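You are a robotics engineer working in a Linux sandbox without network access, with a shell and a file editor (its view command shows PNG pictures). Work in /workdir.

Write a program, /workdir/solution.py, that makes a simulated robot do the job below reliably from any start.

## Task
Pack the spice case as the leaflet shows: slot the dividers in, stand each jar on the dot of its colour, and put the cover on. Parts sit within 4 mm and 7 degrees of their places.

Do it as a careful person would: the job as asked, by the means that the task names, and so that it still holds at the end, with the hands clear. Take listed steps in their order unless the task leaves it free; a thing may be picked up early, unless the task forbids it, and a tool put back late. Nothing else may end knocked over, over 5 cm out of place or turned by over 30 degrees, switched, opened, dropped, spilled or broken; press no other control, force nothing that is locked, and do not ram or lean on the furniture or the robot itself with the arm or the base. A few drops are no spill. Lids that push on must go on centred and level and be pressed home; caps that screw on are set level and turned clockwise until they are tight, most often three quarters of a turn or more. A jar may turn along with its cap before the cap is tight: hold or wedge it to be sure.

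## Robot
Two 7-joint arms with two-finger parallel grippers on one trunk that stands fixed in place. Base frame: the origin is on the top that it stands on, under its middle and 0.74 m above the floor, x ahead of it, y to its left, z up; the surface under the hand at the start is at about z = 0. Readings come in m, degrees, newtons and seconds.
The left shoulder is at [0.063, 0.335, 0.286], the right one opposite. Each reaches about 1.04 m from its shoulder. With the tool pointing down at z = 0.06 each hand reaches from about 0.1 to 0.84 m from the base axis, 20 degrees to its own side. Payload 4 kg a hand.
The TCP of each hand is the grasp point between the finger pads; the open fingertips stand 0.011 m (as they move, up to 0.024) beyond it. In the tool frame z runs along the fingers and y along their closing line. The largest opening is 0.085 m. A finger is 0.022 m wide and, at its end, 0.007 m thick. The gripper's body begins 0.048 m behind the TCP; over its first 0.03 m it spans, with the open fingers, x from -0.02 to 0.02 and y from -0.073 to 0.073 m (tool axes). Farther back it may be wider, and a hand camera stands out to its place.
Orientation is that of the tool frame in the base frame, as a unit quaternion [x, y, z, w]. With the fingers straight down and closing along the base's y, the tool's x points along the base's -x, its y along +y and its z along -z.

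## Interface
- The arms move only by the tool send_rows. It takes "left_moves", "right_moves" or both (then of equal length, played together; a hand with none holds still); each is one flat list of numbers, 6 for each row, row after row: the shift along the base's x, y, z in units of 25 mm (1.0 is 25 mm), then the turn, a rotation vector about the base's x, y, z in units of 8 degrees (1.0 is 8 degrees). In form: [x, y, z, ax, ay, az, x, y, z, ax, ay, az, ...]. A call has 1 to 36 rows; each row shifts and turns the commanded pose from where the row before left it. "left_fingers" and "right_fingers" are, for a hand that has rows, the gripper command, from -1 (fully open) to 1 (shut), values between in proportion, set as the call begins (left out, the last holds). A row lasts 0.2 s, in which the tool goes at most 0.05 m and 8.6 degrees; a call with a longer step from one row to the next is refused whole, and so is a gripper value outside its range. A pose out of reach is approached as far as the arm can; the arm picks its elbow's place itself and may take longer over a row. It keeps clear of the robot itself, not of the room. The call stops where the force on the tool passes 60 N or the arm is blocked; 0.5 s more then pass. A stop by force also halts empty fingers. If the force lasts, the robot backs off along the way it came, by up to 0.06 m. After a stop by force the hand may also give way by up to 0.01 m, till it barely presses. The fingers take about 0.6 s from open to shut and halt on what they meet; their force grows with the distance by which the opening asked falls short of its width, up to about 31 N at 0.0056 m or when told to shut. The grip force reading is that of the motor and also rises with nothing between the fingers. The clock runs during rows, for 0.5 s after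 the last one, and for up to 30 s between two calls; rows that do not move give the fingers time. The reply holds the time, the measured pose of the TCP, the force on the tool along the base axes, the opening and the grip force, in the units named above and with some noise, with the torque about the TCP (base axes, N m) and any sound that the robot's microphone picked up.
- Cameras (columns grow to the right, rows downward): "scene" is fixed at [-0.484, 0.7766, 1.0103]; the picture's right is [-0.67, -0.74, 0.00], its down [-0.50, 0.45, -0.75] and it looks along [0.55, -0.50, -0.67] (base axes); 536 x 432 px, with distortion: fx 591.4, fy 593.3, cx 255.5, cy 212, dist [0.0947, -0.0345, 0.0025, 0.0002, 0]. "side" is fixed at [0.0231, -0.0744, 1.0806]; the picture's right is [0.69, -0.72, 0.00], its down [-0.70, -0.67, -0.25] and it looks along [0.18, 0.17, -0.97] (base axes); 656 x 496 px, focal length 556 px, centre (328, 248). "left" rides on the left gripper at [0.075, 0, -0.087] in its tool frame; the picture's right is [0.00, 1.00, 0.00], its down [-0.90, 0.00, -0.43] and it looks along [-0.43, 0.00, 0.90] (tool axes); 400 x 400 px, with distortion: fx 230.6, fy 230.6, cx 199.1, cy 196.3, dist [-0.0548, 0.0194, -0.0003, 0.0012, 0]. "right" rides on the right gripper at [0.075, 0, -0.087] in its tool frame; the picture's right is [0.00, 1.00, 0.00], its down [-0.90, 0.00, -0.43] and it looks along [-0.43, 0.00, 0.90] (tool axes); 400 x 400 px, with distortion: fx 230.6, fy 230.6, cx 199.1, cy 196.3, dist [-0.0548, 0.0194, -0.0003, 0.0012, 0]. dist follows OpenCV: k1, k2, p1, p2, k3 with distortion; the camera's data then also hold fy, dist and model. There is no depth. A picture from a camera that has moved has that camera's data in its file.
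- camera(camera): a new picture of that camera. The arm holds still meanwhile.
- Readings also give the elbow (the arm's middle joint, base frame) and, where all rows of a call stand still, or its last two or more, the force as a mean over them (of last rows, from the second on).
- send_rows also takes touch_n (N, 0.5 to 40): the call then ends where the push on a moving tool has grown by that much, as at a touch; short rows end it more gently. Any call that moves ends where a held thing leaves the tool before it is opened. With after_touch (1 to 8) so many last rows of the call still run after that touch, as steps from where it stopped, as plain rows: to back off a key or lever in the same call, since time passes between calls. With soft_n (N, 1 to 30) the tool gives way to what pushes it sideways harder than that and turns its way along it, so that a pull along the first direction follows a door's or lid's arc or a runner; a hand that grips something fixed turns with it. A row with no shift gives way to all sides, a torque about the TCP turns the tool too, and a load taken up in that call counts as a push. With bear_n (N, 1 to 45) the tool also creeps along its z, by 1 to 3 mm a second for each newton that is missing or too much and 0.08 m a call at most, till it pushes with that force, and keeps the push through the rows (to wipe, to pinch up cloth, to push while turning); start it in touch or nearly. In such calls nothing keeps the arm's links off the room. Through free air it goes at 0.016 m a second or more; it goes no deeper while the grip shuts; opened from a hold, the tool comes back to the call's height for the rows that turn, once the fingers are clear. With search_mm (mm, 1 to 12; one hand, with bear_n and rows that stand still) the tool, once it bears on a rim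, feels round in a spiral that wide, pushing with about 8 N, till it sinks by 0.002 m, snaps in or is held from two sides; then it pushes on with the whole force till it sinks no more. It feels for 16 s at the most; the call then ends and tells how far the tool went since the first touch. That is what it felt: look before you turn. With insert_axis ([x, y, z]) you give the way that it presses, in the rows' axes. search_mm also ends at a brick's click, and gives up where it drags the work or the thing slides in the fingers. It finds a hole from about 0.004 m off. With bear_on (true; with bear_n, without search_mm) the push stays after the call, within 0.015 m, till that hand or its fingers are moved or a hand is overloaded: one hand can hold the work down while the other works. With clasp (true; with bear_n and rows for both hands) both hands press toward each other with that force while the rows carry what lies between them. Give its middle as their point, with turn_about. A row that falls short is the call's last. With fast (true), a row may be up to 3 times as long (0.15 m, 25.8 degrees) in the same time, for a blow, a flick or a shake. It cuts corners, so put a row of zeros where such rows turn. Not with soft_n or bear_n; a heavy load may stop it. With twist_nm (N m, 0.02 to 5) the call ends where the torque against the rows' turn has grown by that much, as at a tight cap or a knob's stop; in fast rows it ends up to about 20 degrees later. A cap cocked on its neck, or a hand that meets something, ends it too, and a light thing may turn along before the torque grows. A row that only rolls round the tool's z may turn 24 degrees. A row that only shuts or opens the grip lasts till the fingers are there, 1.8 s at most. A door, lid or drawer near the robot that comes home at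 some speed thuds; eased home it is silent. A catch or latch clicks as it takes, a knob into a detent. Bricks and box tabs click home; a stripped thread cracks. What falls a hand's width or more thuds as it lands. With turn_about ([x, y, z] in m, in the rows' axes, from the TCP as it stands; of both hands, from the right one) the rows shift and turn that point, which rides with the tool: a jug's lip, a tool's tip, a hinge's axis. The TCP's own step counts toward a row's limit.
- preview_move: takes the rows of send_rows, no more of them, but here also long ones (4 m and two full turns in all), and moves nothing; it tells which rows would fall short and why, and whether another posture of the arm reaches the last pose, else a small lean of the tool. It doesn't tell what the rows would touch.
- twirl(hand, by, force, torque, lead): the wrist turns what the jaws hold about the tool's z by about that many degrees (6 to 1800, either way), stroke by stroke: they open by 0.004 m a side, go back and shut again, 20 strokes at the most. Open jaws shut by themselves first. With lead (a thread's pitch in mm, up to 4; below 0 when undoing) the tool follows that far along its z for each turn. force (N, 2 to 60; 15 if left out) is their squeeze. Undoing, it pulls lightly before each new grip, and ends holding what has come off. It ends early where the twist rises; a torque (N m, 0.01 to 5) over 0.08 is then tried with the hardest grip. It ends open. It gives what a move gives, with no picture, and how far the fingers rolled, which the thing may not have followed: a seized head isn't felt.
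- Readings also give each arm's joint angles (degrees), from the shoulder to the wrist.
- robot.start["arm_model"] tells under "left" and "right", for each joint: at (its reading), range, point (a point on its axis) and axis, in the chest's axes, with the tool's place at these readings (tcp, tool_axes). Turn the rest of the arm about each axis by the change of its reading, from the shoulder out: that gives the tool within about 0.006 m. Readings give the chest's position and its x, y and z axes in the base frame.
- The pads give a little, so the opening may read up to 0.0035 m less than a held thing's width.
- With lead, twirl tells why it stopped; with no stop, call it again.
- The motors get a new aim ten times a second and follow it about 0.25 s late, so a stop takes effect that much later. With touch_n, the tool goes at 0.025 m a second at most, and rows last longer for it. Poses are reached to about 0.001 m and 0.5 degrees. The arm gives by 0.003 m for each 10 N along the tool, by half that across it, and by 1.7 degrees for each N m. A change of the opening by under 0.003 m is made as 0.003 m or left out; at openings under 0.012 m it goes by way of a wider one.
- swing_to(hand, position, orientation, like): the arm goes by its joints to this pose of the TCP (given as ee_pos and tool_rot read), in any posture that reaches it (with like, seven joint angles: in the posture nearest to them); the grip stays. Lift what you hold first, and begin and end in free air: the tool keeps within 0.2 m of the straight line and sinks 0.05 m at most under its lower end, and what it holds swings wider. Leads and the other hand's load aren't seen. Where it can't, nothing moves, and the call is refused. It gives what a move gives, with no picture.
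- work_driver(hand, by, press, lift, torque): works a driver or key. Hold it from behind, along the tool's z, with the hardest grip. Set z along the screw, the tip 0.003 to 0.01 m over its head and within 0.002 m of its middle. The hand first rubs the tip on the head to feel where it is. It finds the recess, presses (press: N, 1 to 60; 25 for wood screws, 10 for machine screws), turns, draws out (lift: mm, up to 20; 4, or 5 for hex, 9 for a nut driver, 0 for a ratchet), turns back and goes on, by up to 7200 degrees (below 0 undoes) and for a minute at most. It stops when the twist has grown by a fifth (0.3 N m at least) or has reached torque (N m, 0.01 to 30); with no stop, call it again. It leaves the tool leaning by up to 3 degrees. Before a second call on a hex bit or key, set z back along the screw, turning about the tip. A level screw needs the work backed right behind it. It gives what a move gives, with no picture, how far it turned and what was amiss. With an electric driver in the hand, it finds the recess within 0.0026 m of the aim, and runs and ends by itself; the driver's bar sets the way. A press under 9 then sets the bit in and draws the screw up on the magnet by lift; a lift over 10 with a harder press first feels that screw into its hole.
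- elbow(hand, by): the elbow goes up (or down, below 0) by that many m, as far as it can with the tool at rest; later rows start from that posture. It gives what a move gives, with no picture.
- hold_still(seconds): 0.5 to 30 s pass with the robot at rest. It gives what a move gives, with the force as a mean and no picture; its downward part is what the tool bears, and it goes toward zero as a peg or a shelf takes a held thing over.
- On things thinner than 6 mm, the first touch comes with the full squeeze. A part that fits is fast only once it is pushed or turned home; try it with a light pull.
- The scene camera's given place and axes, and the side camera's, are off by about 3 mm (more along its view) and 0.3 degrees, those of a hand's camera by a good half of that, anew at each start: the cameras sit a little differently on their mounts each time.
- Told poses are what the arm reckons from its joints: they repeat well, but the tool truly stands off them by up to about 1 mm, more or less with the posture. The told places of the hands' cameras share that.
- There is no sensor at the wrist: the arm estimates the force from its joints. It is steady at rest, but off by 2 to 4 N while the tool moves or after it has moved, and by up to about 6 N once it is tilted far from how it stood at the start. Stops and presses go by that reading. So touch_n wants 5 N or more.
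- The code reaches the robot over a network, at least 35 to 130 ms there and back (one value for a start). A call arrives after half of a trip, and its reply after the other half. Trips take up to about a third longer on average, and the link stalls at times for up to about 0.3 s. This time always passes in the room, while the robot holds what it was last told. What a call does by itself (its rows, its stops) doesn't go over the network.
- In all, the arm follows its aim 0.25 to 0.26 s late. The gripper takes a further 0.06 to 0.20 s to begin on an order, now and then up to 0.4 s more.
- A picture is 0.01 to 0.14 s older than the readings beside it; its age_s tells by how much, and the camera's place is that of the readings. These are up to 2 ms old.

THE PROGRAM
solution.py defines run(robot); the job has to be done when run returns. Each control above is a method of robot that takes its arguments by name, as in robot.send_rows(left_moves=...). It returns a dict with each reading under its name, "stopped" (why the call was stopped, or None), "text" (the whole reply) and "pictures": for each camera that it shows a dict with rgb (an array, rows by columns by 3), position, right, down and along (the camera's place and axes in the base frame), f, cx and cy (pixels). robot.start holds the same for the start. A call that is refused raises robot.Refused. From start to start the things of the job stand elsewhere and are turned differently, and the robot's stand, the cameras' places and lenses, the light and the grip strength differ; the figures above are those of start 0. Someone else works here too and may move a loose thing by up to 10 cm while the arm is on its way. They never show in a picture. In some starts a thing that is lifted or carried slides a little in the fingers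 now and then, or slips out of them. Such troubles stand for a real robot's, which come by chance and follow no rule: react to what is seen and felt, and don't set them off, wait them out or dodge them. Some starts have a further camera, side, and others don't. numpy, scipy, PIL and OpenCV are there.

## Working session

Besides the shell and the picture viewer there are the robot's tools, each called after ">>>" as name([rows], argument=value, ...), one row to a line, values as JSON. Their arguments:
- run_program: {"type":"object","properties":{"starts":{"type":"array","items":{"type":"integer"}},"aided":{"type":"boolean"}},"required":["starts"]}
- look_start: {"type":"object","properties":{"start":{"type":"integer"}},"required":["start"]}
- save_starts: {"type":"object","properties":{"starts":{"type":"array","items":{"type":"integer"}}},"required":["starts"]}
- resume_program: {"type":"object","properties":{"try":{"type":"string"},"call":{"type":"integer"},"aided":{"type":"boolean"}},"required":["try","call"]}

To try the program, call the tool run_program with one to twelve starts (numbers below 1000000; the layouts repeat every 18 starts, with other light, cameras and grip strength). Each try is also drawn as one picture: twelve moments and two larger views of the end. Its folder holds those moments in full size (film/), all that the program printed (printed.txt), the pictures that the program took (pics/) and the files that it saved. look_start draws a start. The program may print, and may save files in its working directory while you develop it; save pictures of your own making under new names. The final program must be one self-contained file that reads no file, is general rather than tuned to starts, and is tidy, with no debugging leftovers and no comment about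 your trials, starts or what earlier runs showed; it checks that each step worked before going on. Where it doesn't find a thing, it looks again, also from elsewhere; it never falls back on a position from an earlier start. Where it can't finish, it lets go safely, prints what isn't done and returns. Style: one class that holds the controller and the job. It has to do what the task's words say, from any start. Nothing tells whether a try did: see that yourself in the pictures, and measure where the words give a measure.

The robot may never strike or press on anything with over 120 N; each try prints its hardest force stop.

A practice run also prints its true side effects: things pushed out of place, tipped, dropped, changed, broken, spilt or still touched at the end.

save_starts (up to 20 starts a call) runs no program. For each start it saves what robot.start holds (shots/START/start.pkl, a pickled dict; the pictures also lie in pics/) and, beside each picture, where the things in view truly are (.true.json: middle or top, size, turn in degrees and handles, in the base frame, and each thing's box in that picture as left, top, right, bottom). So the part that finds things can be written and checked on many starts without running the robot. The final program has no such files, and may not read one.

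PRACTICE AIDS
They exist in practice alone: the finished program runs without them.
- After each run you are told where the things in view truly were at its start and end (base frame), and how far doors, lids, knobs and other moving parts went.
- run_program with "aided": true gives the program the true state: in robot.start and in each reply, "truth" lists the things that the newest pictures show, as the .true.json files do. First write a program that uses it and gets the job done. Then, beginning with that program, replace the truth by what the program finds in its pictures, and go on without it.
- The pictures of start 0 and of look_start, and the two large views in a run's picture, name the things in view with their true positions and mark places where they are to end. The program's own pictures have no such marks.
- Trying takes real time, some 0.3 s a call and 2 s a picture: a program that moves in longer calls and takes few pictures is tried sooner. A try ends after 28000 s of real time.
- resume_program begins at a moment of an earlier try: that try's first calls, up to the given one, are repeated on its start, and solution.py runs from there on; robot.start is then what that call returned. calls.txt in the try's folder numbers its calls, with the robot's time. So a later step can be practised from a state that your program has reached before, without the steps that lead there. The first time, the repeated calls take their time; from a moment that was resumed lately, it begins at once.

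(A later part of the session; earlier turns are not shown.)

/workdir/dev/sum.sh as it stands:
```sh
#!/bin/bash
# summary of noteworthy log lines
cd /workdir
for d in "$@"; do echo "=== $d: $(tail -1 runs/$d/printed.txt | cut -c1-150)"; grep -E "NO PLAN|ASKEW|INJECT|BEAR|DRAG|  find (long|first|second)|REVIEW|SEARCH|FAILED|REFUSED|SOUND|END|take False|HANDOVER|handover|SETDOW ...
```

>>> run_program(starts=[125,127,132,142,130,139], aided=true)

```text
start 125: the program ran to its end; ended at 680 s after 390 calls; force stops 0; side effects: none; picture: runs/020_start125/film.png
truly, at the start (base frame, m): spice case middle [0.306, -0.009, 0.025], turned -95.0 degrees; long divider middle [0.307, 0.312, 0.031], turned -88.0 degrees; cross divider middle [0.235, 0.378, 0.031], turned -88.0 degrees; cross divider middle [0.239, 0.242, 0.031], turned -88.0 degrees; turmeric jar middle [0.187, -0.135, 0.04], turned -87.0 degrees; paprika jar middle [0.405, -0.28, 0.044], turned 30.0 degrees; mint jar middle [0.153, -0.334, 0.041], turned 122.0 degrees; salt jar middle [0.345, -0.419, 0.044], turned 35.0 degrees; pepper jar middle [0.286, -0.182, 0.044], turned 74.0 degrees; sumac jar middle [0.357, -0.158, 0.044], turned -84.0 degrees; spice case cover middle [0.408, 0.342, 0.047], turned -89.0 degrees; divider board middle [0.342, 0.313, 0.013], turned -88.0 degrees; spice case leaflet middle [0.604, 0.044, 0.133], turned -89.0 degrees; jar board middle [0.308, -0.291, 0.005], turned -91.0 degrees; teal t-shirt middle [0.364, 0.604, 0.04], its own corners (two of the hem, then the upper outer ends) [[0.424, 0.63, 0.005], [0.373, 0.583, 0.005], [0.257, 0.616, 0.005], [0.339, 0.644, 0.005]], the middle of its top edge [0.348, 0.623, 0.083], 17% lying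 open
truly, at the end (base frame, m): spice case middle [0.306, -0.009, 0.025], turned -95.0 degrees; long divider middle [0.306, -0.009, 0.026], turned -95.0 degrees; cross divider middle [0.308, 0.019, 0.026], turned 175.0 degrees; cross divider middle [0.303, -0.038, 0.026], turned 175.0 degrees; turmeric jar middle [0.34, 0.045, 0.039], turned -115.0 degrees; paprika jar middle [0.334, -0.012, 0.039], turned 71.0 degrees; mint jar middle [0.329, -0.069, 0.039], turned 60.0 degrees; salt jar middle [0.283, 0.05, 0.039], turned 106.0 degrees; pepper jar middle [0.279, -0.007, 0.039], turned 69.0 degrees; sumac jar middle [0.273, -0.064, 0.039], turned -89.0 degrees; spice case cover middle [0.307, -0.009, 0.065], turned -95.0 degrees; divider board middle [0.341, 0.313, 0.013], turned -88.0 degrees; jar board middle [0.308, -0.291, 0.005], turned -91.0 degrees; teal t-shirt middle [0.364, 0.604, 0.04], its own corners (two of the hem, then the upper outer ends) [[0.424, 0.63, 0.005], [0.373, 0.583, 0.005], [0.257, 0.616, 0.005], [0.339, 0.644, 0.005]], the middle of its top edge [0.348, 0.623, 0.083], 17% lying open; clothes basket middle [0.345, 0.592, 0.045], turned -90.0 degrees
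The case is packed.

start 127: the program ran to its end; ended at 699 s after 420 calls; force stops 0; side effects: none; picture: runs/020_start127/film.png
truly, at the start (base frame, m): spice case middle [0.347, -0.073, 0.025], turned -119.0 degrees; long divider middle [0.306, 0.225, 0.031], turned -91.0 degrees; cross divider middle [0.238, 0.294, 0.031], turned -91.0 degrees; cross divider middle [0.235, 0.158, 0.031], turned -91.0 degrees; turmeric jar middle [0.139, -0.151, 0.035], turned 105.0 degrees; paprika jar middle [0.27, -0.314, 0.044], turned 51.0 degrees; mint jar middle [0.374, -0.571, 0.035], turned 136.0 degrees; salt jar middle [0.161, -0.518, 0.035], turned -169.0 degrees; pepper jar middle [0.345, -0.467, 0.044], turned -12.0 degrees; sumac jar middle [0.154, -0.448, 0.025], turned 96.0 degrees; spice case cover middle [0.454, 0.233, 0.047], turned -175.0 degrees; spice case leaflet middle [0.605, -0.08, 0.133], turned -90.0 degrees; divider board middle [0.341, 0.224, 0.013], turned -91.0 degrees; jar board middle [0.345, -0.37, 0.005], turned -90.0 degrees
truly, at the end (base frame, m): spice case middle [0.346, -0.073, 0.025], turned -119.0 degrees; long divider middle [0.347, -0.072, 0.026], turned -119.0 degrees; cross divider middle [0.333, -0.097, 0.026], turned 151.0 degrees; cross divider middle [0.36, -0.048, 0.026], turned -29.0 degrees; turmeric jar middle [0.398, -0.036, 0.039], turned 76.0 degrees; paprika jar middle [0.371, -0.086, 0.039], turned 98.0 degrees; mint jar middle [0.343, -0.136, 0.039], turned -162.0 degrees; pepper jar middle [0.321, -0.059, 0.039], turned 51.0 degrees; sumac jar middle [0.294, -0.109, 0.039], turned 49.0 degrees; spice case cover middle [0.347, -0.073, 0.065], turned 61.0 degrees; jar board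 middle [0.345, -0.37, 0.005], turned -90.0 degrees; teal t-shirt middle [0.364, 0.504, 0.04], its own corners (two of the hem, then the upper outer ends) [[0.424, 0.53, 0.005], [0.373, 0.483, 0.005], [0.257, 0.516, 0.005], [0.339, 0.544, 0.005]], the middle of its top edge [0.348, 0.523, 0.083], 17% lying open; clothes basket middle [0.345, 0.492, 0.045], turned -90.0 degrees; divider board middle [0.341, 0.224, 0.013], turned -91.0 degrees; spice case leaflet middle [0.605, -0.08, 0.133], turned -90.0 degrees
The case is packed.

start 132: the program ran to its end; ended at 1521 s after 620 calls; force stops 0; side effects: none; picture: runs/020_start132/film.png
truly, at the start (base frame, m): spice case middle [0.378, 0.054, 0.025], turned -153.0 degrees; long divider middle [0.312, 0.305, 0.031], turned -88.0 degrees; cross divider middle [0.24, 0.37, 0.031], turned -88.0 degrees; cross divider middle [0.245, 0.234, 0.031], turned -88.0 degrees; turmeric jar middle [0.324, -0.408, 0.04], turned -75.0 degrees; paprika jar middle [0.386, -0.09, 0.039], turned -153.0 degrees; mint jar middle [0.274, -0.066, 0.025], turned 10.0 degrees; salt jar middle [0.437, -0.22, 0.044], turned -80.0 degrees; pepper jar middle [0.497, -0.292, 0.039], turned -47.0 degrees; sumac jar middle [0.199, -0.059, 0.035], turned -17.0 degrees; spice case cover middle [0.496, 0.359, 0.046], turned 154.0 degrees; spice case leaflet middle [0.605, 0.02, 0.133], turned -90.0 degrees; divider board middle [0.347, 0.306, 0.013], turned -88.0 degrees; jar board middle [0.33, -0.254, 0.005], turned -86.0 degrees
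truly, at the end (base frame, m): spice case middle [0.377, 0.049, 0.025], turned -153.0 degrees; long divider middle [0.28, 0.092, 0.002], turned -153.0 degrees; cross divider middle [0.239, 0.37, 0.031], turned -88.0 degrees; cross divider middle [0.245, 0.234, 0.031], turned -88.0 degrees; turmeric jar middle [0.324, -0.408, 0.04], turned -75.0 degrees; paprika jar middle [0.386, -0.09, 0.039], turned -153.0 degrees; mint jar middle [0.274, -0.066, 0.025], turned 10.0 degrees; salt jar middle [0.437, -0.22, 0.044], turned -80.0 degrees; pepper jar middle [0.497, -0.292, 0.039], turned -47.0 degrees; sumac jar middle [0.199, -0.059, 0.035], turned -17.0 degrees; spice case cover middle [0.496, 0.36, 0.046], turned 154.0 degrees; divider board middle [0.347, 0.306, 0.013], turned -88.0 degrees; jar board middle [0.33, -0.254, 0.005], turned -86.0 degrees; teal t-shirt middle [0.364, 0.604, 0.04], its own corners (two of the hem, then the upper outer ends) [[0.424, 0.63, 0.005], [0.373, 0.583, 0.005], [0.257, 0.616, 0.005], [0.339, 0.644, 0.005]], the middle of its top edge [0.348, 0.623, 0.083], 17% lying open; clothes basket middle [0.345, 0.592, 0.045], turned -90.0 degrees
Stopped: the long divider does not go into its place. Not packed: long divider, first cross divider, second cross divider, mint, paprika, turmeric, sumac, pepper, salt, cover.

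start 142: the program ran to its end; ended at 727 s after 440 calls; force stops 0; side effects: none; picture: runs/020_start142/film.png
truly, at the start (base frame, m): spice case middle [0.341, -0.085, 0.025], turned -86.0 degrees; long divider middle [0.301, 0.26, 0.031], turned -85.0 degrees; cross divider middle [0.226, 0.322, 0.031], turned -85.0 degrees; cross divider middle [0.237, 0.187, 0.031], turned -85.0 degrees; turmeric jar middle [0.206, -0.483, 0.044], turned -23.0 degrees; paprika jar middle [0.09, 0.025, 0.035], turned -14.0 degrees; mint jar middle [0.142, -0.396, 0.025], turned 88.0 degrees; salt jar middle [0.459, -0.277, 0.044], turned -91.0 degrees; pepper jar middle [0.443, -0.366, 0.044], turned -174.0 degrees; sumac jar middle [0.015, -0.095, 0.035], turned 153.0 degrees; spice case cover middle [0.454, 0.305, 0.047], turned -77.0 degrees; spice case leaflet middle [0.605, -0.03, 0.133], turned -90.0 degrees; jar board middle [0.337, -0.364, 0.005], turned -90.0 degrees; divider board middle [0.336, 0.263, 0.013], turned -85.0 degrees
truly, at the end (base frame, m): spice case middle [0.342, -0.085, 0.025], turned -86.0 degrees; long divider middle [0.342, -0.085, 0.026], turned -86.0 degrees; cross divider middle [0.34, -0.056, 0.026], turned -176.0 degrees; cross divider middle [0.343, -0.114, 0.026], turned -176.0 degrees; turmeric jar middle [0.366, -0.026, 0.039], turned 41.0 degrees; paprika jar middle [0.37, -0.082, 0.039], turned -10.0 degrees; mint jar middle [0.374, -0.14, 0.039], turned -6.0 degrees; salt jar middle [0.308, -0.03, 0.039], turned -57.0 degrees; pepper jar middle [0.313, -0.087, 0.039], turned -125.0 degrees; sumac jar middle [0.317, -0.144, 0.039], turned 97.0 degrees; spice case cover middle [0.342, -0.085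, 0.065], turned -86.0 degrees; jar board middle [0.337, -0.364, 0.005], turned -90.0 degrees; divider board middle [0.335, 0.263, 0.013], turned -86.0 degrees; teal t-shirt middle [0.364, 0.554, 0.04], its own corners (two of the hem, then the upper outer ends) [[0.424, 0.58, 0.005], [0.373, 0.533, 0.005], [0.257, 0.566, 0.005], [0.339, 0.594, 0.005]], the middle of its top edge [0.348, 0.573, 0.083], 17% lying open; clothes basket middle [0.345, 0.542, 0.045], turned -90.0 degrees
The case is packed.

start 130: the program ran to its end; ended at 602 s after 350 calls; force stops 0; side effects: none; picture: runs/020_start130/film.png
truly, at the start (base frame, m): spice case middle [0.36, -0.1, 0.025], turned -95.0 degrees; long divider middle [0.308, 0.217, 0.031], turned -87.0 degrees; cross divider middle [0.235, 0.282, 0.031], turned -87.0 degrees; cross divider middle [0.241, 0.146, 0.031], turned -87.0 degrees; turmeric jar middle [0.298, -0.483, 0.044], turned 24.0 degrees; paprika jar middle [0.196, -0.401, 0.044], turned -11.0 degrees; mint jar middle [0.438, -0.564, 0.039], turned -135.0 degrees; salt jar middle [0.118, -0.176, 0.035], turned 131.0 degrees; pepper jar middle [0.342, -0.304, 0.044], turned 176.0 degrees; sumac jar middle [0.583, -0.376, 0.035], turned 48.0 degrees; spice case cover middle [0.487, 0.263, 0.046], turned 4.0 degrees; spice case leaflet middle [0.605, -0.08, 0.133], turned -90.0 degrees; jar board middle [0.332, -0.389, 0.005], turned -97.0 degrees; divider board middle [0.343, 0.219, 0.013], turned -87.0 degrees
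truly, at the end (base frame, m): spice case middle [0.36, -0.1, 0.025], turned -96.0 degrees; long divider middle [0.36, -0.1, 0.026], turned -96.0 degrees; cross divider middle [0.357, -0.129, 0.026], turned 174.0 degrees; cross divider middle [0.362, -0.072, 0.026], turned -5.0 degrees; turmeric jar middle [0.394, -0.046, 0.039], turned 93.0 degrees; paprika jar middle [0.388, -0.102, 0.039], turned 29.0 degrees; mint jar middle [0.382, -0.16, 0.039], turned -66.0 degrees; salt jar middle [0.336, -0.04, 0.039], turned 110.0 degrees; pepper jar middle [0.332, -0.097, 0.039], turned -145.0 degrees; sumac jar middle [0.325, -0.155, 0.039], turned 87.0 degrees; spice case cover middle [0.36, -0.1, 0.065], turned -95.0 degrees; teal t-shirt middle [0.364, 0.504, 0.04], its own corners (two of the hem, then the upper outer ends) [[0.424, 0.53, 0.005], [0.373, 0.483, 0.005], [0.257, 0.516, 0.005], [0.339, 0.544, 0.005]], the middle of its top edge [0.348, 0.523, 0.083], 17% lying open; jar board middle [0.332, -0.389, 0.005], turned -97.0 degrees; clothes basket middle [0.345, 0.492, 0.045], turned -90.0 degrees; divider board middle [0.343, 0.219, 0.013], turned -87.0 degrees; spice case leaflet middle [0.605, -0.08, 0.133], turned -90.0 degrees
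The case is packed.

start 139: the program ran to its end; ended at 647 s after 388 calls; force stops 0; side effects: none; picture: runs/020_start139/film.png
truly, at the start (base frame, m): spice case middle [0.327, 0.107, 0.025], turned -166.0 degrees; long divider middle [0.314, 0.375, 0.031], turned -91.0 degrees; cross divider middle [0.245, 0.444, 0.031], turned -91.0 degrees; cross divider middle [0.243, 0.308, 0.031], turned -91.0 degrees; turmeric jar middle [0.325, -0.094, 0.044], turned -74.0 degrees; paprika jar middle [0.476, -0.419, 0.035], turned 167.0 degrees; mint jar middle [0.1, -0.021, 0.035], turned -33.0 degrees; salt jar middle [0.453, -0.31, 0.044], turned -125.0 degrees; pepper jar middle [0.636, -0.188, 0.035], turned 108.0 degrees; sumac jar middle [0.279, -0.319, 0.044], turned 113.0 degrees; spice case cover middle [0.417, 0.373, 0.047], turned -91.0 degrees; divider board middle [0.349, 0.374, 0.013], turned -91.0 degrees; spice case leaflet middle [0.605, 0.07, 0.133], turned -90.0 degrees; jar board middle [0.345, -0.22, 0.005], turned -90.0 degrees; teal t-shirt middle [0.364, 0.654, 0.04], its own corners (two of the hem, then the upper outer ends) [[0.424, 0.68, 0.005], [0.373, 0.633, 0.005], [0.257, 0.666, 0.005], [0.339, 0.694, 0.005]], the middle of its top edge [0.348, 0.673, 0.083], 17% lying open; clothes basket middle [0.345, 0.642, 0.045], turned -90.0 degrees
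truly, at the end (base frame, m): spice case middle [0.327, 0.107, 0.025], turned -167.0 degrees; long divider middle [0.328, 0.108, 0.026], turned -167.0 degrees; cross divider middle [0.3, 0.101, 0.026], turned -77.0 degrees; cross divider middle [0.356, 0.115, 0.026], turned -77.0 degrees; turmeric jar middle [0.39, 0.093, 0.039], turned -61.0 degrees; paprika jar middle [0.334, 0.08, 0.039], turned -135.0 degrees; mint jar middle [0.279, 0.067, 0.039], turned -50.0 degrees; salt jar middle [0.377, 0.149, 0.039], turned -68.0 degrees; pepper jar middle [0.321, 0.136, 0.039], turned 151.0 degrees; sumac jar middle [0.265, 0.123, 0.039], turned -158.0 degrees; spice case cover middle [0.328, 0.107, 0.065], turned -167.0 degrees; divider board middle [0.349, 0.374, 0.013], turned -91.0 degrees; jar board middle [0.345, -0.22, 0.005], turned -90.0 degrees; teal t-shirt middle [0.364, 0.654, 0.04], its own corners (two of the hem, then the upper outer ends) [[0.424, 0.68, 0.005], [0.373, 0.633, 0.005], [0.257, 0.666, 0.005], [0.339, 0.694, 0.005]], the middle of its top edge [0.348, 0.673, 0.083], 17% lying open; clothes basket middle [0.345, 0.642, 0.045], turned -90.0 degrees; spice case leaflet middle [0.605, 0.07, 0.133], turned -90.0 degrees
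The case is packed.
```

```bash
cd /workdir; dev/sum.sh 020_start125 020_start127 020_start142 020_start130 020_start139; grep -E "salt" runs/020_start127/log.txt | tail -4 | cut -c1-150;  grep -v -E "refine|misfit|swing" runs/020_start132/log.txt | grep -v "touch [67]$" | cut -c1-170 | sed -n 22,100p
```

```text
=== 020_start125: The case is packed.
170  310   take False width 0.0848 [46.8, 8.1, -25.5, 129.1, 13.7, 49.2, -21.0]
170  310 REVIEW turmeric [ 0.19 -0.14  0.04]
201  361   truth turmeric jar [0.165, -0.084, 0.035] 0 -94.0
390  680 END ALL real 852 cpu 143 MB 389 pics 111
=== 020_start127: The case is packed.
236  387   take False width 0.0848 [-52.1, 15.4, -32.3, 119.2, 11.2, 49.1, -46.5]
236  387 REVIEW pepper [ 0.34 -0.47  0.04]
268  436   truth pepper jar [0.403, -0.428, 0.044] 0 -10.0
330  549 NO PLAN sumac 24
344  574 HANDOVER sumac
367  620   handover True
420  699 END ALL real 905 cpu 104 MB 379 pics 117
=== 020_start142: The case is packed.
192  316 NO PLAN mint 24
206  339 HANDOVER mint
225  364 SETDOWN mint
234  385 REVIEW None [ 0.15 -0.4   0.03]
235  390   TRAVEL FAILED left [0.38 0.44 0.3 ] [0.35 0.36 0.3 ] [19.3, -1.9, 24.7, 109.6, 0.8, 72.1, -54.7]
263  430   handover False
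263  430 NO PLAN mint 24
277  458 HANDOVER mint
297  496   handover True
440  727 END ALL real 942 cpu 93 MB 375 pics 121
=== 020_start130: The case is packed.
350  601 END ALL real 743 cpu 73 MB 308 pics 97
=== 020_start139: The case is packed.
288  484   take False width 0.0846 [-25.0, 35.4, -42.4, 99.6, 14.3, 37.8, -53.1]
288  484 REVIEW pepper [ 0.61 -0.19  0.04]
320  540   truth pepper jar [0.636, -0.188, 0.035] 0 108.0
388  647 END ALL real 864 cpu 110 MB 365 pics 110
294  491   misfit salt side 0.3 high 0.1 turn 0.3
299  496     fit salt [85, 86] q 0.67 n 190 d [ 0.2  1.3 -0.8  0.1 -0.1  0. ] (0.348 -0.009 0.038 t0 y41) err [-1.4  0.  -0.7] tilt 0 yaw +0.0
299  496   misfit salt side 0.7 high -0.0 turn 0.3
420  699 END ['long divider', 'paprika', 'turmeric', 'mint', 'first cross divider', 'second cross divider', 'salt', 'pepper', 'sumac', 'cover'] real 9
 40   99   stop: stopped in row 12 (left hand): the held thing left the tool; the commanded pose is now the measured one touch None
 40   99   TRAVEL FAILED left [0.38 0.05 0.1 ] [0.38 0.05 0.15] [34.2, 25.5, -14.9, 106.6, 16.1, 48.4, -86.5]
 40   99 SLIPPED long divider [0.38 0.05 0.15]
 43  106 REVIEW long divider [0.38 0.06 0.14]
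 74  155   find long divider (0.347 0.122 0.016 t42 y27) err [-0.1  0.5 -0.7] tilt 44 yaw +0.4
 74  155   truth long divider [0.347, 0.122, 0.017] 44 -153.0
 74  155 NO PLAN long divider 2
 74  155 NO PLAN long divider False
 74  155 DRAG long divider 16 ('left', array([436., 168.,  38.]), array([-25., -13.,   0.]))
 81  195 REVIEW long divider [0.33 0.1  0.02]
112  246   find long divider False
112  246   find long divider False
112  246   truth long divider [0.333, 0.118, 0.007] 75 -154.0
112  246 SEARCH long divider
119  288   find long divider False
126  306   find long divider False
132  318   find long divider False
140  338   find long divider (0.308 0.115 0.091 t76 y89) err [-25.1  -2.9  84.3] tilt 75 yaw +62.7
140  338 NO PLAN long divider 2
141  338 PLAN long divider left cost 3.77 lean 44/44 roll 7/7 w 0.003 goal False 5.0s
145  354   take False width 0.0849 [13.2, 15.1, 47.4, 131.4, -45.8, 76.5, 43.3]
145  354 REVIEW long divider [0.3  0.11 0.09]
178  413   find long divider (0.334 0.118 0.007 t77 y-154) err [ 0.6 -0.3  0.5] tilt 75 yaw +0.3
178  413   truth long divider [0.333, 0.118, 0.007] 75 -154.0
178  413 NO PLAN long divider 2
178  413 NO PLAN long divider False
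178  413 DRAG long divider 22 ('left', array([423., 162.,  29.]), array([-61., -30.,   0.]))
185  455 REVIEW long divider [0.28 0.08 0.01]
217  510   find long divider False
217  510   find long divider False
217  510   truth long divider [0.332, 0.118, 0.002] 90 -154.0
217  510 SEARCH long divider
224  552   find long divider False
231  569   find long divider False
237  582   find long divider (0.410 0.011 0.036 t28 y31) err [  78.3 -107.2   33.8] tilt 90 yaw +4.7
237  582 NO PLAN long divider 2
237  582 NO PLAN long divider False
237  582 DRAG long divider 19 ('left', array([429.,  -9.,  76.]), array([-16.,  66.,   0.]))
245  616 REVIEW long divider [0.4  0.07 0.04]
276  666   find long divider False
276  666   find long divider False
276  666   truth long divider [0.332, 0.118, 0.002] 90 -154.0
276  666 SEARCH long divider
283  708   find long divider (0.328 0.461 0.055 t145 y-11) err [ -3.6 342.7  53.1] tilt 90 yaw -37.4
283  708 NO PLAN long divider 2
284  708 PLAN long divider left cost 1.55 lean 22/22 roll 2/2 w 0.003 goal False 4.1s
299  734   take False width 0.0852 [-40.8, 31.9, -67.4, 115.8, 50.4, 74.2, -51.3]
299  734 REVIEW long divider [0.33 0.46 0.05]
332  794   find long divider False
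332  794   find long divider (0.496 -0.098 0.023 t151 y-90) err [ 164.3 -215.8   21. ] tilt 90 yaw +63.6
332  794   truth long divider [0.332, 0.118, 0.002] 90 -154.0
332  794 NO PLAN long divider 2
334  830 PLAN long divider right cost 3.15 lean 29/29 roll -123/-123 w 0.003 goal False 27.8s
349  850   take False width 0.0849 [67.9, 24.2, 42.7, 136.5, 12.7, 0.0, -134.7]
349  850 REVIEW long divider [ 0.5  -0.11  0.02]
380  904   find long divider (0.496 -0.109 0.028 t152 y-90) err [ 164.5 -226.7   25.7] tilt 90 yaw +64.1
380  904   truth long divider [0.332, 0.118, 0.002] 90 -154.0
380  904 NO PLAN long divider 2
381  904 PLAN long divider right cost 3.13 lean 31/31 roll 46/46 w 0.003 goal False 16.9s
396  947   take False width 0.0852 [32.1, 29.6, -16.6, 116.4, 55.9, 45.1, -4.0]
396  947 REVIEW long divider [ 0.5  -0.11  0.02]
428 1006   find long divider False
428 1006   find long divider (0.498 0.042 0.028 t158 y90) err [165.8 -76.1  25.6] tilt 90 yaw +64.1
428 1006   truth long divider [0.332, 0.118, 0.002] 90 -154.0
428 1006 NO PLAN long divider 2
429 1006 PLAN long divider right cost 2.75 lean 22/22 roll 46/46 w 0.003 goal False 19.6s
444 1058   take False width 0.0852 [39.0, 29.3, -11.7, 110.0, 43.6, 32.8, 6.1]
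444 1058 REVIEW long divider [0.5  0.04 0.02]
475 1108   find long divider (0.426 0.154 0.001 t104 y2) err [94.  36.1 -0.7] tilt 90 yaw -23.7
475 1108   truth long divider [0.332, 0.118, 0.002] 90 -154.0
475 1108 NO PLAN long divider 2
475 1108 NO PLAN long divider False
475 1108 DRAG long divider 17 ('left', array([424., 192.,  28.]), array([-13., -25.,   0.]))
482 1153 REVIEW long divider [ 0.41  0.12 -0.  ]
513 1201   find long divider (0.332 0.118 0.001 t89 y-154) err [ 0.4 -0.2 -0.6] tilt 90 yaw +0.2
513 1201   truth long divider [0.332, 0.118, 0.002] 90 -154.0
513 1201 NO PLAN long divider 2
513 1201 NO PLAN long divider False
513 1201 DRAG long divider 19 ('left', array([422., 162.,  23.]), array([-61., -30.,   0.]))
```

```bash
cd /workdir; ls; wc -l src/*.py dev/tail.py; ls runs | tail -20; cat dev/build.sh
```

```text
dev
pics
runs
shots
solution.py
src
src_v0
src_v1
src_v2
src_v3
src_v4
start0
truth.txt
view
   186 src/a_head.py
   331 src/b_see.py
   208 src/c_find.py
   313 src/d_move.py
   595 src/e_job.py
   146 dev/tail.py
  1779 total
017_start97
017_start98
018_start113
018_start115
018_start116
018_start119
018_start120
018_start122
019_start123
019_start125
019_start129
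019_start131
019_start135
019_start137
020_start125
020_start127
020_start130
020_start132
020_start139
020_start142
#!/bin/bash
cd /workdir; cat src/*.py > solution.py
if [ "$1" != final ]; then cat dev/tail.py >> solution.py; fi
python -m py_compile solution.py && wc -l solution.py; rm -rf __pycache__
```

```bash
cd /workdir; cat src/a_head.py src/c_find.py
```

```text
"""Packs the spice case: dividers in, each jar on the dot of its colour, cover on.

Poses are 4 x 4 matrices in the base frame; lengths are in metres, angles in degrees.
A thing's own frame has its origin in the middle of its bottom, x along its length and z up.
"""
import itertools
from collections import Counter
from types import SimpleNamespace

import cv2
import numpy as np
from numpy.linalg import inv, norm
from scipy.ndimage import gaussian_filter
from scipy.optimize import linear_sum_assignment
from scipy.spatial import KDTree
from scipy.spatial.transform import Rotation

HANDS = ("left", "right")
OTHER = {"left": "right", "right": "left"}
SIDE = {"left": 1, "right": -1}
UP = np.array([0.0, 0.0, 1.0])

# The robot: largest opening, TCP to wrist, the arm's two links, and a posture with the elbow up.
OPEN = 0.085
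WRIST = 0.309
UPPER_ARM = 0.4208
FOREARM = 0.3143
POSTURE = [-15, 5, 0, 100, 0, 75, -45]
# Hands and loads cross the table above this height.
CRUISE = 0.105

# The case: pitch of its cells, and heights of its floor, its rim, the packed jars and the cover's lower edge.
CELL = 0.057
FLOOR = 0.004
RIM = 0.05
CAPS = 0.074
COVER_SEAT = 0.0275
CELLS = [(i * CELL, j * CELL) for j in (0.5, -0.5) for i in (1, 0, -1)]

LONG = "long divider"
CROSS = ("first cross divider", "second cross divider")
DIVIDERS = (*CROSS, LONG)
HALF_LENGTH = {LONG: 0.083, **dict.fromkeys(CROSS, 0.0545)}
JARS = ("mint", "paprika", "turmeric", "sumac", "pepper", "salt")
# The leaflet's steps; within a step the order is free.
STEPS = ((LONG,), CROSS, JARS[:3], JARS[3:], ("cover",))
# The rack is the board with slots in which the dividers come, the tray the plain board for the jars.
THINGS = ("leaflet", "case", "cover", "rack", "tray", LONG, *CROSS, *JARS)
SLOTS = {LONG: [(0, -0.035, 0.009)], **dict.fromkeys(CROSS, [(-0.068, -0.105, 0.009), (0.068, -0.105, 0.009)])}

# Where the hands look from to see the whole table: target, distance, heading and slope of the view.
SURVEY = {"left": [((0.27, 0.4, 0), 0.42, 200, 30), ((0.27, 0.2, 0), 0.4, 195, 32),
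                   ((0.42, 0.3, 0), 0.45, -90, 12), ((0.35, 0.03, 0), 0.42, -90, 18)],
          "right": [((0.25, -0.15, 0), 0.44, 105, 30), ((0.4, -0.3, 0), 0.44, -135, 30),
                    ((0.25, -0.2, 0), 0.44, -90, 30), ((0.35, -0.4, 0), 0.44, -45, 30),
                    ((0.4, -0.45, 0), 0.44, -150, 30)]}
TABLE = (-0.05, 0.75, -0.75, 0.75)

# Middle and tolerance of log(red / green) and log(blue / green) against the table top,
# and of the log brightness against the bright parts of the picture.
COLOURS = {"mint": ((-0.82, -0.3, -0.6), (0.36, 0.36, 1.6)),
           "paprika": ((1.08, 0.1, -0.4), (0.52, 0.36, 1.6)),
           "turmeric": ((0.15, -1.5, -0.2), (0.28, 0.85, 1.5)),
           "sumac": ((0.5, 1.02, -0.8), (0.36, 0.45, 1.5)),
           "pepper": ((-0.1, 0.32, -2.0), (0.25, 0.3, 1.0)),
           "salt": ((-0.72, 0.9, -0.6), (0.34, 0.3, 1.5)),
           "teal": ((-0.7, 0.4, -0.8), (0.25, 0.17, 1.2)),
           "walnut": ((0.2, -0.14, -0.7), (0.12, 0.2, 0.9)),
           "birch": ((0.05, -0.1, -0.7), (0.14, 0.2, 1.2)),
           "white": ((-0.13, 0.28, 0.15), (0.1, 0.12, 0.45)),
           "grey": ((-0.22, 0.34, -0.5), (0.12, 0.15, 0.7)),
           "table": ((0, 0, -0.2), (0.13, 0.22, 0.8)),
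           "ground": ((-0.07, 0.12, -0.2), (0.3, 0.45, 1.0))}


def shift(x=0.0, y=0.0, z=0.0):
    pose = np.eye(4)
    pose[:3, 3] = x, y, z
    return pose


def turn(x=0.0, y=0.0, z=0.0):
    pose = np.eye(4)
    pose[:3, :3] = cv2.Rodrigues(np.radians([x, y, z]))[0]
    return pose


def apply(pose, points):
    return np.asarray(points) @ np.swapaxes(pose[..., :3, :3], -1, -2) + pose[..., None, :3, 3]


def rotvec(pose):
    return Rotation.from_matrix(pose[..., :3, :3]).as_rotvec(degrees=True)


def unit(vectors):
    return vectors / np.maximum(norm(vectors, axis=-1, keepdims=True), 1e-9)


def angle(a, b):
    return np.degrees(np.arccos(np.clip((a * b).sum(-1), -1, 1)))


def swing(a, b):
    """The shortest rotation vector that turns direction a into direction b."""
    return unit(np.cross(a, b)) * angle(a, b)[..., None]


def heading(vectors):
    return np.degrees(np.arctan2(vectors[..., 1], vectors[..., 0]))


def wrap(degrees):
    return (degrees + 180) % 360 - 180


def near(a, b, distance, degrees):
    return norm(a[:3, 3] - b[:3, 3]) < distance and norm(rotvec(a @ inv(b))) < degrees


def middle(pose):
    """A point inside a thing."""
    return apply(pose, [(0, 0, 0.03)])[0]


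def excess(value, scale):
    """A cost that begins where a value passes zero."""
    return (np.maximum(value, 0) / scale) ** 2


def loop(corners):
    return list(zip(corners, corners[1:] + corners[:1]))


def rectangle(x, y, z):
    return [(x, y, z), (-x, y, z), (-x, -y, z), (x, -y, z)]


def box_edges(x, y, low, high):
    bottom, top = rectangle(x, y, low), rectangle(x, y, high)
    return loop(bottom) + loop(top) + list(zip(bottom, top))


def circle(radius, z, x=0.0, y=0.0, count=28):
    return [(x + radius * np.cos(a), y + radius * np.sin(a), z) for a in np.arange(count) * 2 * np.pi / count]


def fingertip(opening):
    """How far the fingertips stand beyond the TCP."""
    return 0.024 - 0.013 * (opening / OPEN) ** 2.4


DOWN = turn(y=180)
UPSIDE_DOWN = shift(z=0.044) @ turn(x=180)
CAMERA_MOUNT = shift(0.075, 0, -0.0872) @ turn(y=-25.5) @ turn(z=90)
HOME = {hand: shift(0.35, SIDE[hand] * 0.36, 0.3) @ turn(z=180 + SIDE[hand] * 60) @ DOWN for hand in HANDS}


class Packer:
    """Sees with the hand cameras, plans for both arms and packs the case."""

    def __init__(self, robot):
        self.robot = robot
        self.random = np.random.default_rng(0)
        self.things = {}  # poses of the loose things that have been found
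        self.sources = {}  # the pictures in which each was found
        self.packed = {}  # poses of the packed things in the case's frame
        self.cells = {}  # each jar's place in the case's frame
        self.load = None  # what a hand holds, and how
        self.watched = None  # the pose of the holding hand that the free hand is watching
        self.overview = []  # the latest pictures of the whole table
        self.first_overview = []
        self.fences = []  # solids that fill the room beside the table
        self.cleared = Counter()  # how often one thing has been moved for the sake of another
        self.missed = []  # tool poses at which a grasp has failed
        self.shapes = {name: self.shape(name) for name in (*THINGS, "pads") if name != "case"}
        self.shapes["case"] = self.case_shape()
        self.grips = {name: self.kinds_of_grip(name) for step in STEPS for name in step}
        self.mount = {hand: CAMERA_MOUNT for hand in HANDS}
        self.table = {hand: np.array([0.19, -0.4, 0]) for hand in HANDS}
        self.tool, self.width, self.elbow, self.joints = {}, {}, {}, {}
        self.note(robot.start)
        model = robot.start["arm_model"]
        self.shoulder = {hand: np.add(robot.start["chest position"], model[hand]["point"][1]) for hand in HANDS}
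        self.roll_sense = {hand: -np.sign(np.dot(model[hand]["axis"][6], model[hand]["tool_axes"][2])) for hand in HANDS}

    # ------------------------------------------------------------------ finding things

    def evidence(self, pictures, look, points):
        """How much the pictures show a look at points (rows by columns by 3); a deep look counts in steep views."""
        total = count = 0.0
        for picture in pictures:
            pixels, _, inside = self.project(picture, points)
            pixels = pixels.astype(np.float32)
            inside = inside * cv2.remap(picture.clear, pixels, None, cv2.INTER_NEAREST)
            if look.startswith("deep "):
                inside = inside * 2 * unit(self.eye(picture)[:3, 3] - points)[..., 2] ** 12
            total = total + inside * cv2.remap(self.match(picture, look.removeprefix("deep ")), pixels, None, cv2.INTER_LINEAR) / 255
            count = count + inside
        return (total / (count + 0.1)).astype(np.float32)

    def colouring(self, name, pose, pictures):
        """How well the pictures' colours fit the thing at a pose, from 0 to 1."""
        groups = [np.mean([self.evidence(pictures, look, apply(pose, [[point]])) for look, point in group])
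                  for group in self.shapes[name].marks]
        return np.prod(groups) ** (1 / len(groups))

    def scan(self, name, stances, pictures, area):
        """Poses in an area (x from, x to, y from, y to) at which all groups of the thing's marks fit, best first."""
        step, marks = 0.004, self.shapes[name].marks
        pad = int(max(norm(point) for group in marks for _, point in group) / step) + 12
        xs, ys = (np.arange(low - pad * step, high + pad * step, step) for low, high in (area[:2], area[2:]))
        floor = np.dstack([*np.meshgrid(xs, ys, indexing="ij"), np.zeros((len(xs), len(ys)))])
        layers, peaks = {}, []

        def layer(look, point):
            i, j, k = np.round(point / step).astype(int)
            if (look, k) not in layers:
                layers[look, k] = self.evidence(pictures, look, floor + (0, 0, k * step))
            return layers[look, k][pad + i:len(xs) - pad + i, pad + j:len(ys) - pad + j]

        for stance in stances:
            score = np.prod([sum(layer(look, apply(stance, [point])[0]) for look, point in group) / len(group) for group in marks], 0)
            tops = np.argwhere((score == cv2.dilate(score, np.ones((9, 9)))) & (score > 0.25 ** len(marks)))
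            for i, j in tops[np.argsort(-score[tuple(tops.T)])[:10]]:
                peaks.append((score[i, j], shift(xs[pad + i], ys[pad + j]) @ stance))
        return [pose for _, pose in sorted(peaks, key=lambda peak: -peak[0])]

    def support(self, pictures, segments):
        """In how many of the pictures a straight edge runs along each segment (any shape by 2 by 3)."""
        total = 0.0
        for picture in pictures:
            pixels = self.project(picture, segments)[0] @ (1, 1j)
            line = pixels[..., 1] - pixels[..., 0]
            points = pixels[..., :1] + line[..., None] * np.linspace(0.06, 0.94, 10) + (0.5 + 0.5j)
            columns, rows = points.real.astype(int), points.imag.astype(int)
            inside = (columns >= 0) & (columns < picture.size[0]) & (rows >= 0) & (rows < picture.size[1])
            grain = (self.grain(picture)[rows * inside, columns * inside] * inside).mean(-1)
            total = total + np.maximum(-(grain * line.conj() ** 2).real, 0) / (np.abs(line) ** 2 + 40)
        return total

    def strange_edges(self, pictures, area):
        """Long straight edges over an area that belong to no known thing, plainest first."""
        heights = np.array(list(itertools.product(np.arange(0, 0.09, 0.003), repeat=2)))
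        solids, found = self.solids(self.others()), []
        for picture in pictures:
            eye = self.eye(picture)
            grey = (70 * np.log(picture.tone.mean(-1).clip(0) / 10 + 1)).clip(0, 255).astype(np.uint8)
            lines = cv2.createLineSegmentDetector().detect(grey)[0]
            for ends in [] if lines is None else lines.reshape(-1, 2, 2):
                rays = np.column_stack([(ends - picture.centre) / picture.focal, (1, 1)]) @ eye[:3, :3].T
                if rays[:, 2].max() > -0.2 or not picture.clear[tuple(ends.mean(0)[::-1].astype(int))]:
                    continue
                segments = eye[:3, 3] + rays * ((heights - eye[2, 3]) / rays[:, 2])[..., None]
                level, centres = norm(segments[:, 1, :2] - segments[:, 0, :2], axis=1), segments.mean(1)[:, :2]
                segments = segments[(level > 0.035) & (level < 0.175) & (np.ptp(heights, axis=1) < level)
                                    & ((centres > area[::2]) & (centres < area[1::2])).all(1)]
                if len(segments):
                    scores = self.support([p for p in pictures if p is not picture], segments)
                    best = segments[scores.argmax()]
                    if np.mean(self.gap(np.linspace(*best, 6), solids) < 0.002) < 0.6:
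                        found.append((scores.max(), best))
        return [segment for _, segment in sorted(found, key=lambda each: -each[0])]

    @staticmethod
    def sides(name):
        """The four sides of a divider."""
        half = HALF_LENGTH[name]
        return np.array(loop([(half, 0, 0), (half, 0, 0.044), (-half, 0, 0.044), (-half, 0, 0)]))

    def fallen(self, name, pictures, area):
        """Poses of a divider that has one of the strange edges as its own, best first."""
        half, found = HALF_LENGTH[name], []
        body = np.array([(x, 0, z) for x in np.linspace(-half, half, 7) for z in (0.002, 0.022, 0.042)])
        for start, end in self.strange_edges(pictures, area)[:80]:
            play = half - norm(end - start) / 2 + 0.004
            if play > 0:
                edge = shift(*(start + end) / 2) @ turn(z=heading(end - start)) @ turn(y=angle(unit(end - start), UP) - 90)
                poses = np.array([edge @ shift(x) @ turn(x=roll) for x in np.arange(-play, play, 0.004) for roll in range(0, 360, 8)])
                poses = poses[apply(poses, body)[..., 2].min(1) > -0.004]
                scores = self.support(pictures, apply(poses[:, None], self.sides(name))).sum(1)
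                scores *= 1 - np.mean(self.gap(apply(poses, body), self.solids(self.others(name))) < 0.001, axis=1)
                found += [(scores[i], poses[i]) for i in np.argsort(-scores)[:1]]
        return [pose for _, pose in sorted(found, key=lambda each: -each[0])]

    @staticmethod
    def alike(name, a, b, distance, degrees):
        """Whether two poses of a thing are nearly the same, its symmetries aside."""
        turned = angle(a[:3, 2], b[:3, 2])
        if name not in JARS:
            twist = angle(a[:3, 0], b[:3, 0])
            turned = max(turned, twist if name in ("case", "rack") else min(twist, 180 - twist))
        return turned < degrees and norm(middle(a) - middle(b)) < distance

    def slots(self, name):
        return [self.things["rack"] @ shift(*slot) for slot in SLOTS.get(name, ())] if "rack" in self.things else []

    def in_slot(self, name, pose):
        return any(self.alike(name, pose, slot, 0.015, 10) for slot in self.slots(name))

    def homes(self, name):
        """Where a thing belongs: in the board's slots and in the case."""
        return self.slots(name) + ([self.places(name)[0]] if self.cells and name in sum(STEPS, ()) else [])

    def prospects(self, name, pictures, area):
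        """Lists of poses at which a thing may be: where it belongs, where it may rest, where it may have fallen."""
        yield self.homes(name)
        if name in JARS:
            def stances(heights, tilts):
                return [shift(z=height) @ turn(z=z) @ turn(y=tilt) @ shift(z=-0.035)
                        for height in heights for tilt in tilts for z in range(0, 360 if tilt % 180 else 1, 30)]

            yield self.scan(name, stances([0.04], [0]) + stances([0.029], [90]), pictures, area)
            yield self.scan(name, stances(np.arange(0.036, 0.11, 0.016), range(0, 181, 30)), pictures, area)
        elif name in DIVIDERS:
            yield self.fallen(name, pictures, area)
        elif name == "cover":
            yield self.scan(name, [shift(z=0.008) @ turn(z=z) for z in range(0, 180, 4)], pictures, area)
            yield self.scan(name, [shift(z=height) @ turn(z=z) @ turn(*tilt) for z in range(0, 360, 8) for height, tilt in
                                   ((0.04, (0, 0)), (0.07, (0, 0)), (0.028, (25, 0)), (0.028, (0, 18)), (0.04, (40, 0)), (0.045, (0, 30)))],
                            pictures, area)
        else:
            yield self.scan(name, [turn(z=z) for z in (range(-30, 31, 5) if name == "leaflet" else range(0, 360, 6))], pictures, area)

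    def loose_guess(self, name, pose, scale=1.0):
        """A guess for a thing that rests somewhere near a pose."""
        if name in JARS:
            spread, axes = (0.005, 0.005, 0.005, 9, 9, 0), pose @ shift(z=0.035)
        elif self.in_slot(name, pose):
            spread, axes = (0.005, 0.004, 0.0005, 1, 0.2, 2), pose @ shift(z=0.022)
        elif name in DIVIDERS:
            spread, axes = (0.004, 0.004, 0.004, 5, 2.5, 2.5), pose @ shift(z=0.022)
        elif name == "cover":
            spread, axes = (0.006, 0.006, 0.004, 3, 3, 3), pose @ shift(z=0.04)
        else:
            pose = axes = shift(z=-pose[2, 3]) @ pose
            spread = (0.005, 0.005, 0.001, 0, 0, 3)
        return self.guess(name, pose, np.multiply(spread, scale), axes)

    def others(self, *names):
        """The poses of all things but the named ones, a held one included."""
        poses = dict(self.things)
        if self.load:
            poses[self.load.name] = self.tool[self.load.hand] @ self.load.grip
        return {name: pose for name, pose in poses.items() if name not in names}

    def possible(self, name, pose, margin):
        """Whether a thing can be at a pose: not mostly within a margin of others, under the table or in mid-air."""
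        body = apply(pose, [point for _, point in self.shapes[name].marks[0]])
        outline = self.load_balls(name, pose)[:, :3]
        solids = self.solids(self.others(name, "leaflet", *DIVIDERS * (name == "rack")))
        resting = np.minimum(outline[:, 2], self.gap(outline, solids)).min() < 0.018
        return resting and outline[:, 2].min() > -0.007 and np.mean(self.gap(body, solids) < margin) < 0.45

    def refine(self, name, pose, pictures):
        """Fits a thing that rests near a pose, and rates how well edges and colours bear it out."""
        def fitted(pose, scale):
            return self.fit([self.loose_guess(name, pose, scale)], pictures, self.others(name))[0]

        guess = fitted(pose, 1)
        if name in JARS and guess.quality < 0.56:
            guess = fitted(guess.pose, 1)
        if guess.quality > 0.4:
            guess = fitted(guess.pose, 0.6)
        guess.colour = self.colouring(name, guess.pose, pictures)
        coloured = guess.colour > (0.3 if name == "case" else 0.1 if self.in_slot(name, pose) else 1 - guess.quality)
        guess.likely = guess.quality > 0.48 and coloured and self.possible(name, guess.pose, 0)
        return guess

    def right_way_up(self, name, pose, pictures):
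        """A divider's pose or that pose upside down, whichever has its notches where the pictures show them."""
        poses = (pose, pose @ UPSIDE_DOWN)
        return max(poses, key=lambda each: self.support(pictures, apply(each, self.shapes[name].edges[12:])).sum())

    def find(self, name, pictures, area=TABLE):
        """Notes the pose at which the thing fits the pictures best and no other thing is; tells whether it fits anywhere."""
        guesses = []
        for poses in self.prospects(name, pictures, area):
            tried = []
            for pose in poses:
                if len(tried) >= (3 if any(guess.quality > 0.58 and guess.colour > 0.62 for guess in guesses) else 16):
                    break
                if not any(self.alike(name, pose, other, 0.02, 25) for other in tried) and self.possible(name, pose, 0.001):
                    tried.append(pose)
                    guesses.append(self.refine(name, pose, pictures))
            best = max((guess for guess in guesses if guess.likely), key=lambda guess: 2 * guess.quality + guess.colour, default=None)
            if best and best.quality > 0.56:
                break
        if best:
            self.things[name], self.sources[name] = best.pose, pictures
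            if name in DIVIDERS and not any(self.alike(name, best.pose, pose, 0.015, 8) for pose in self.homes(name)):
                self.things[name] = self.right_way_up(name, best.pose, pictures)
        return best is not None
```

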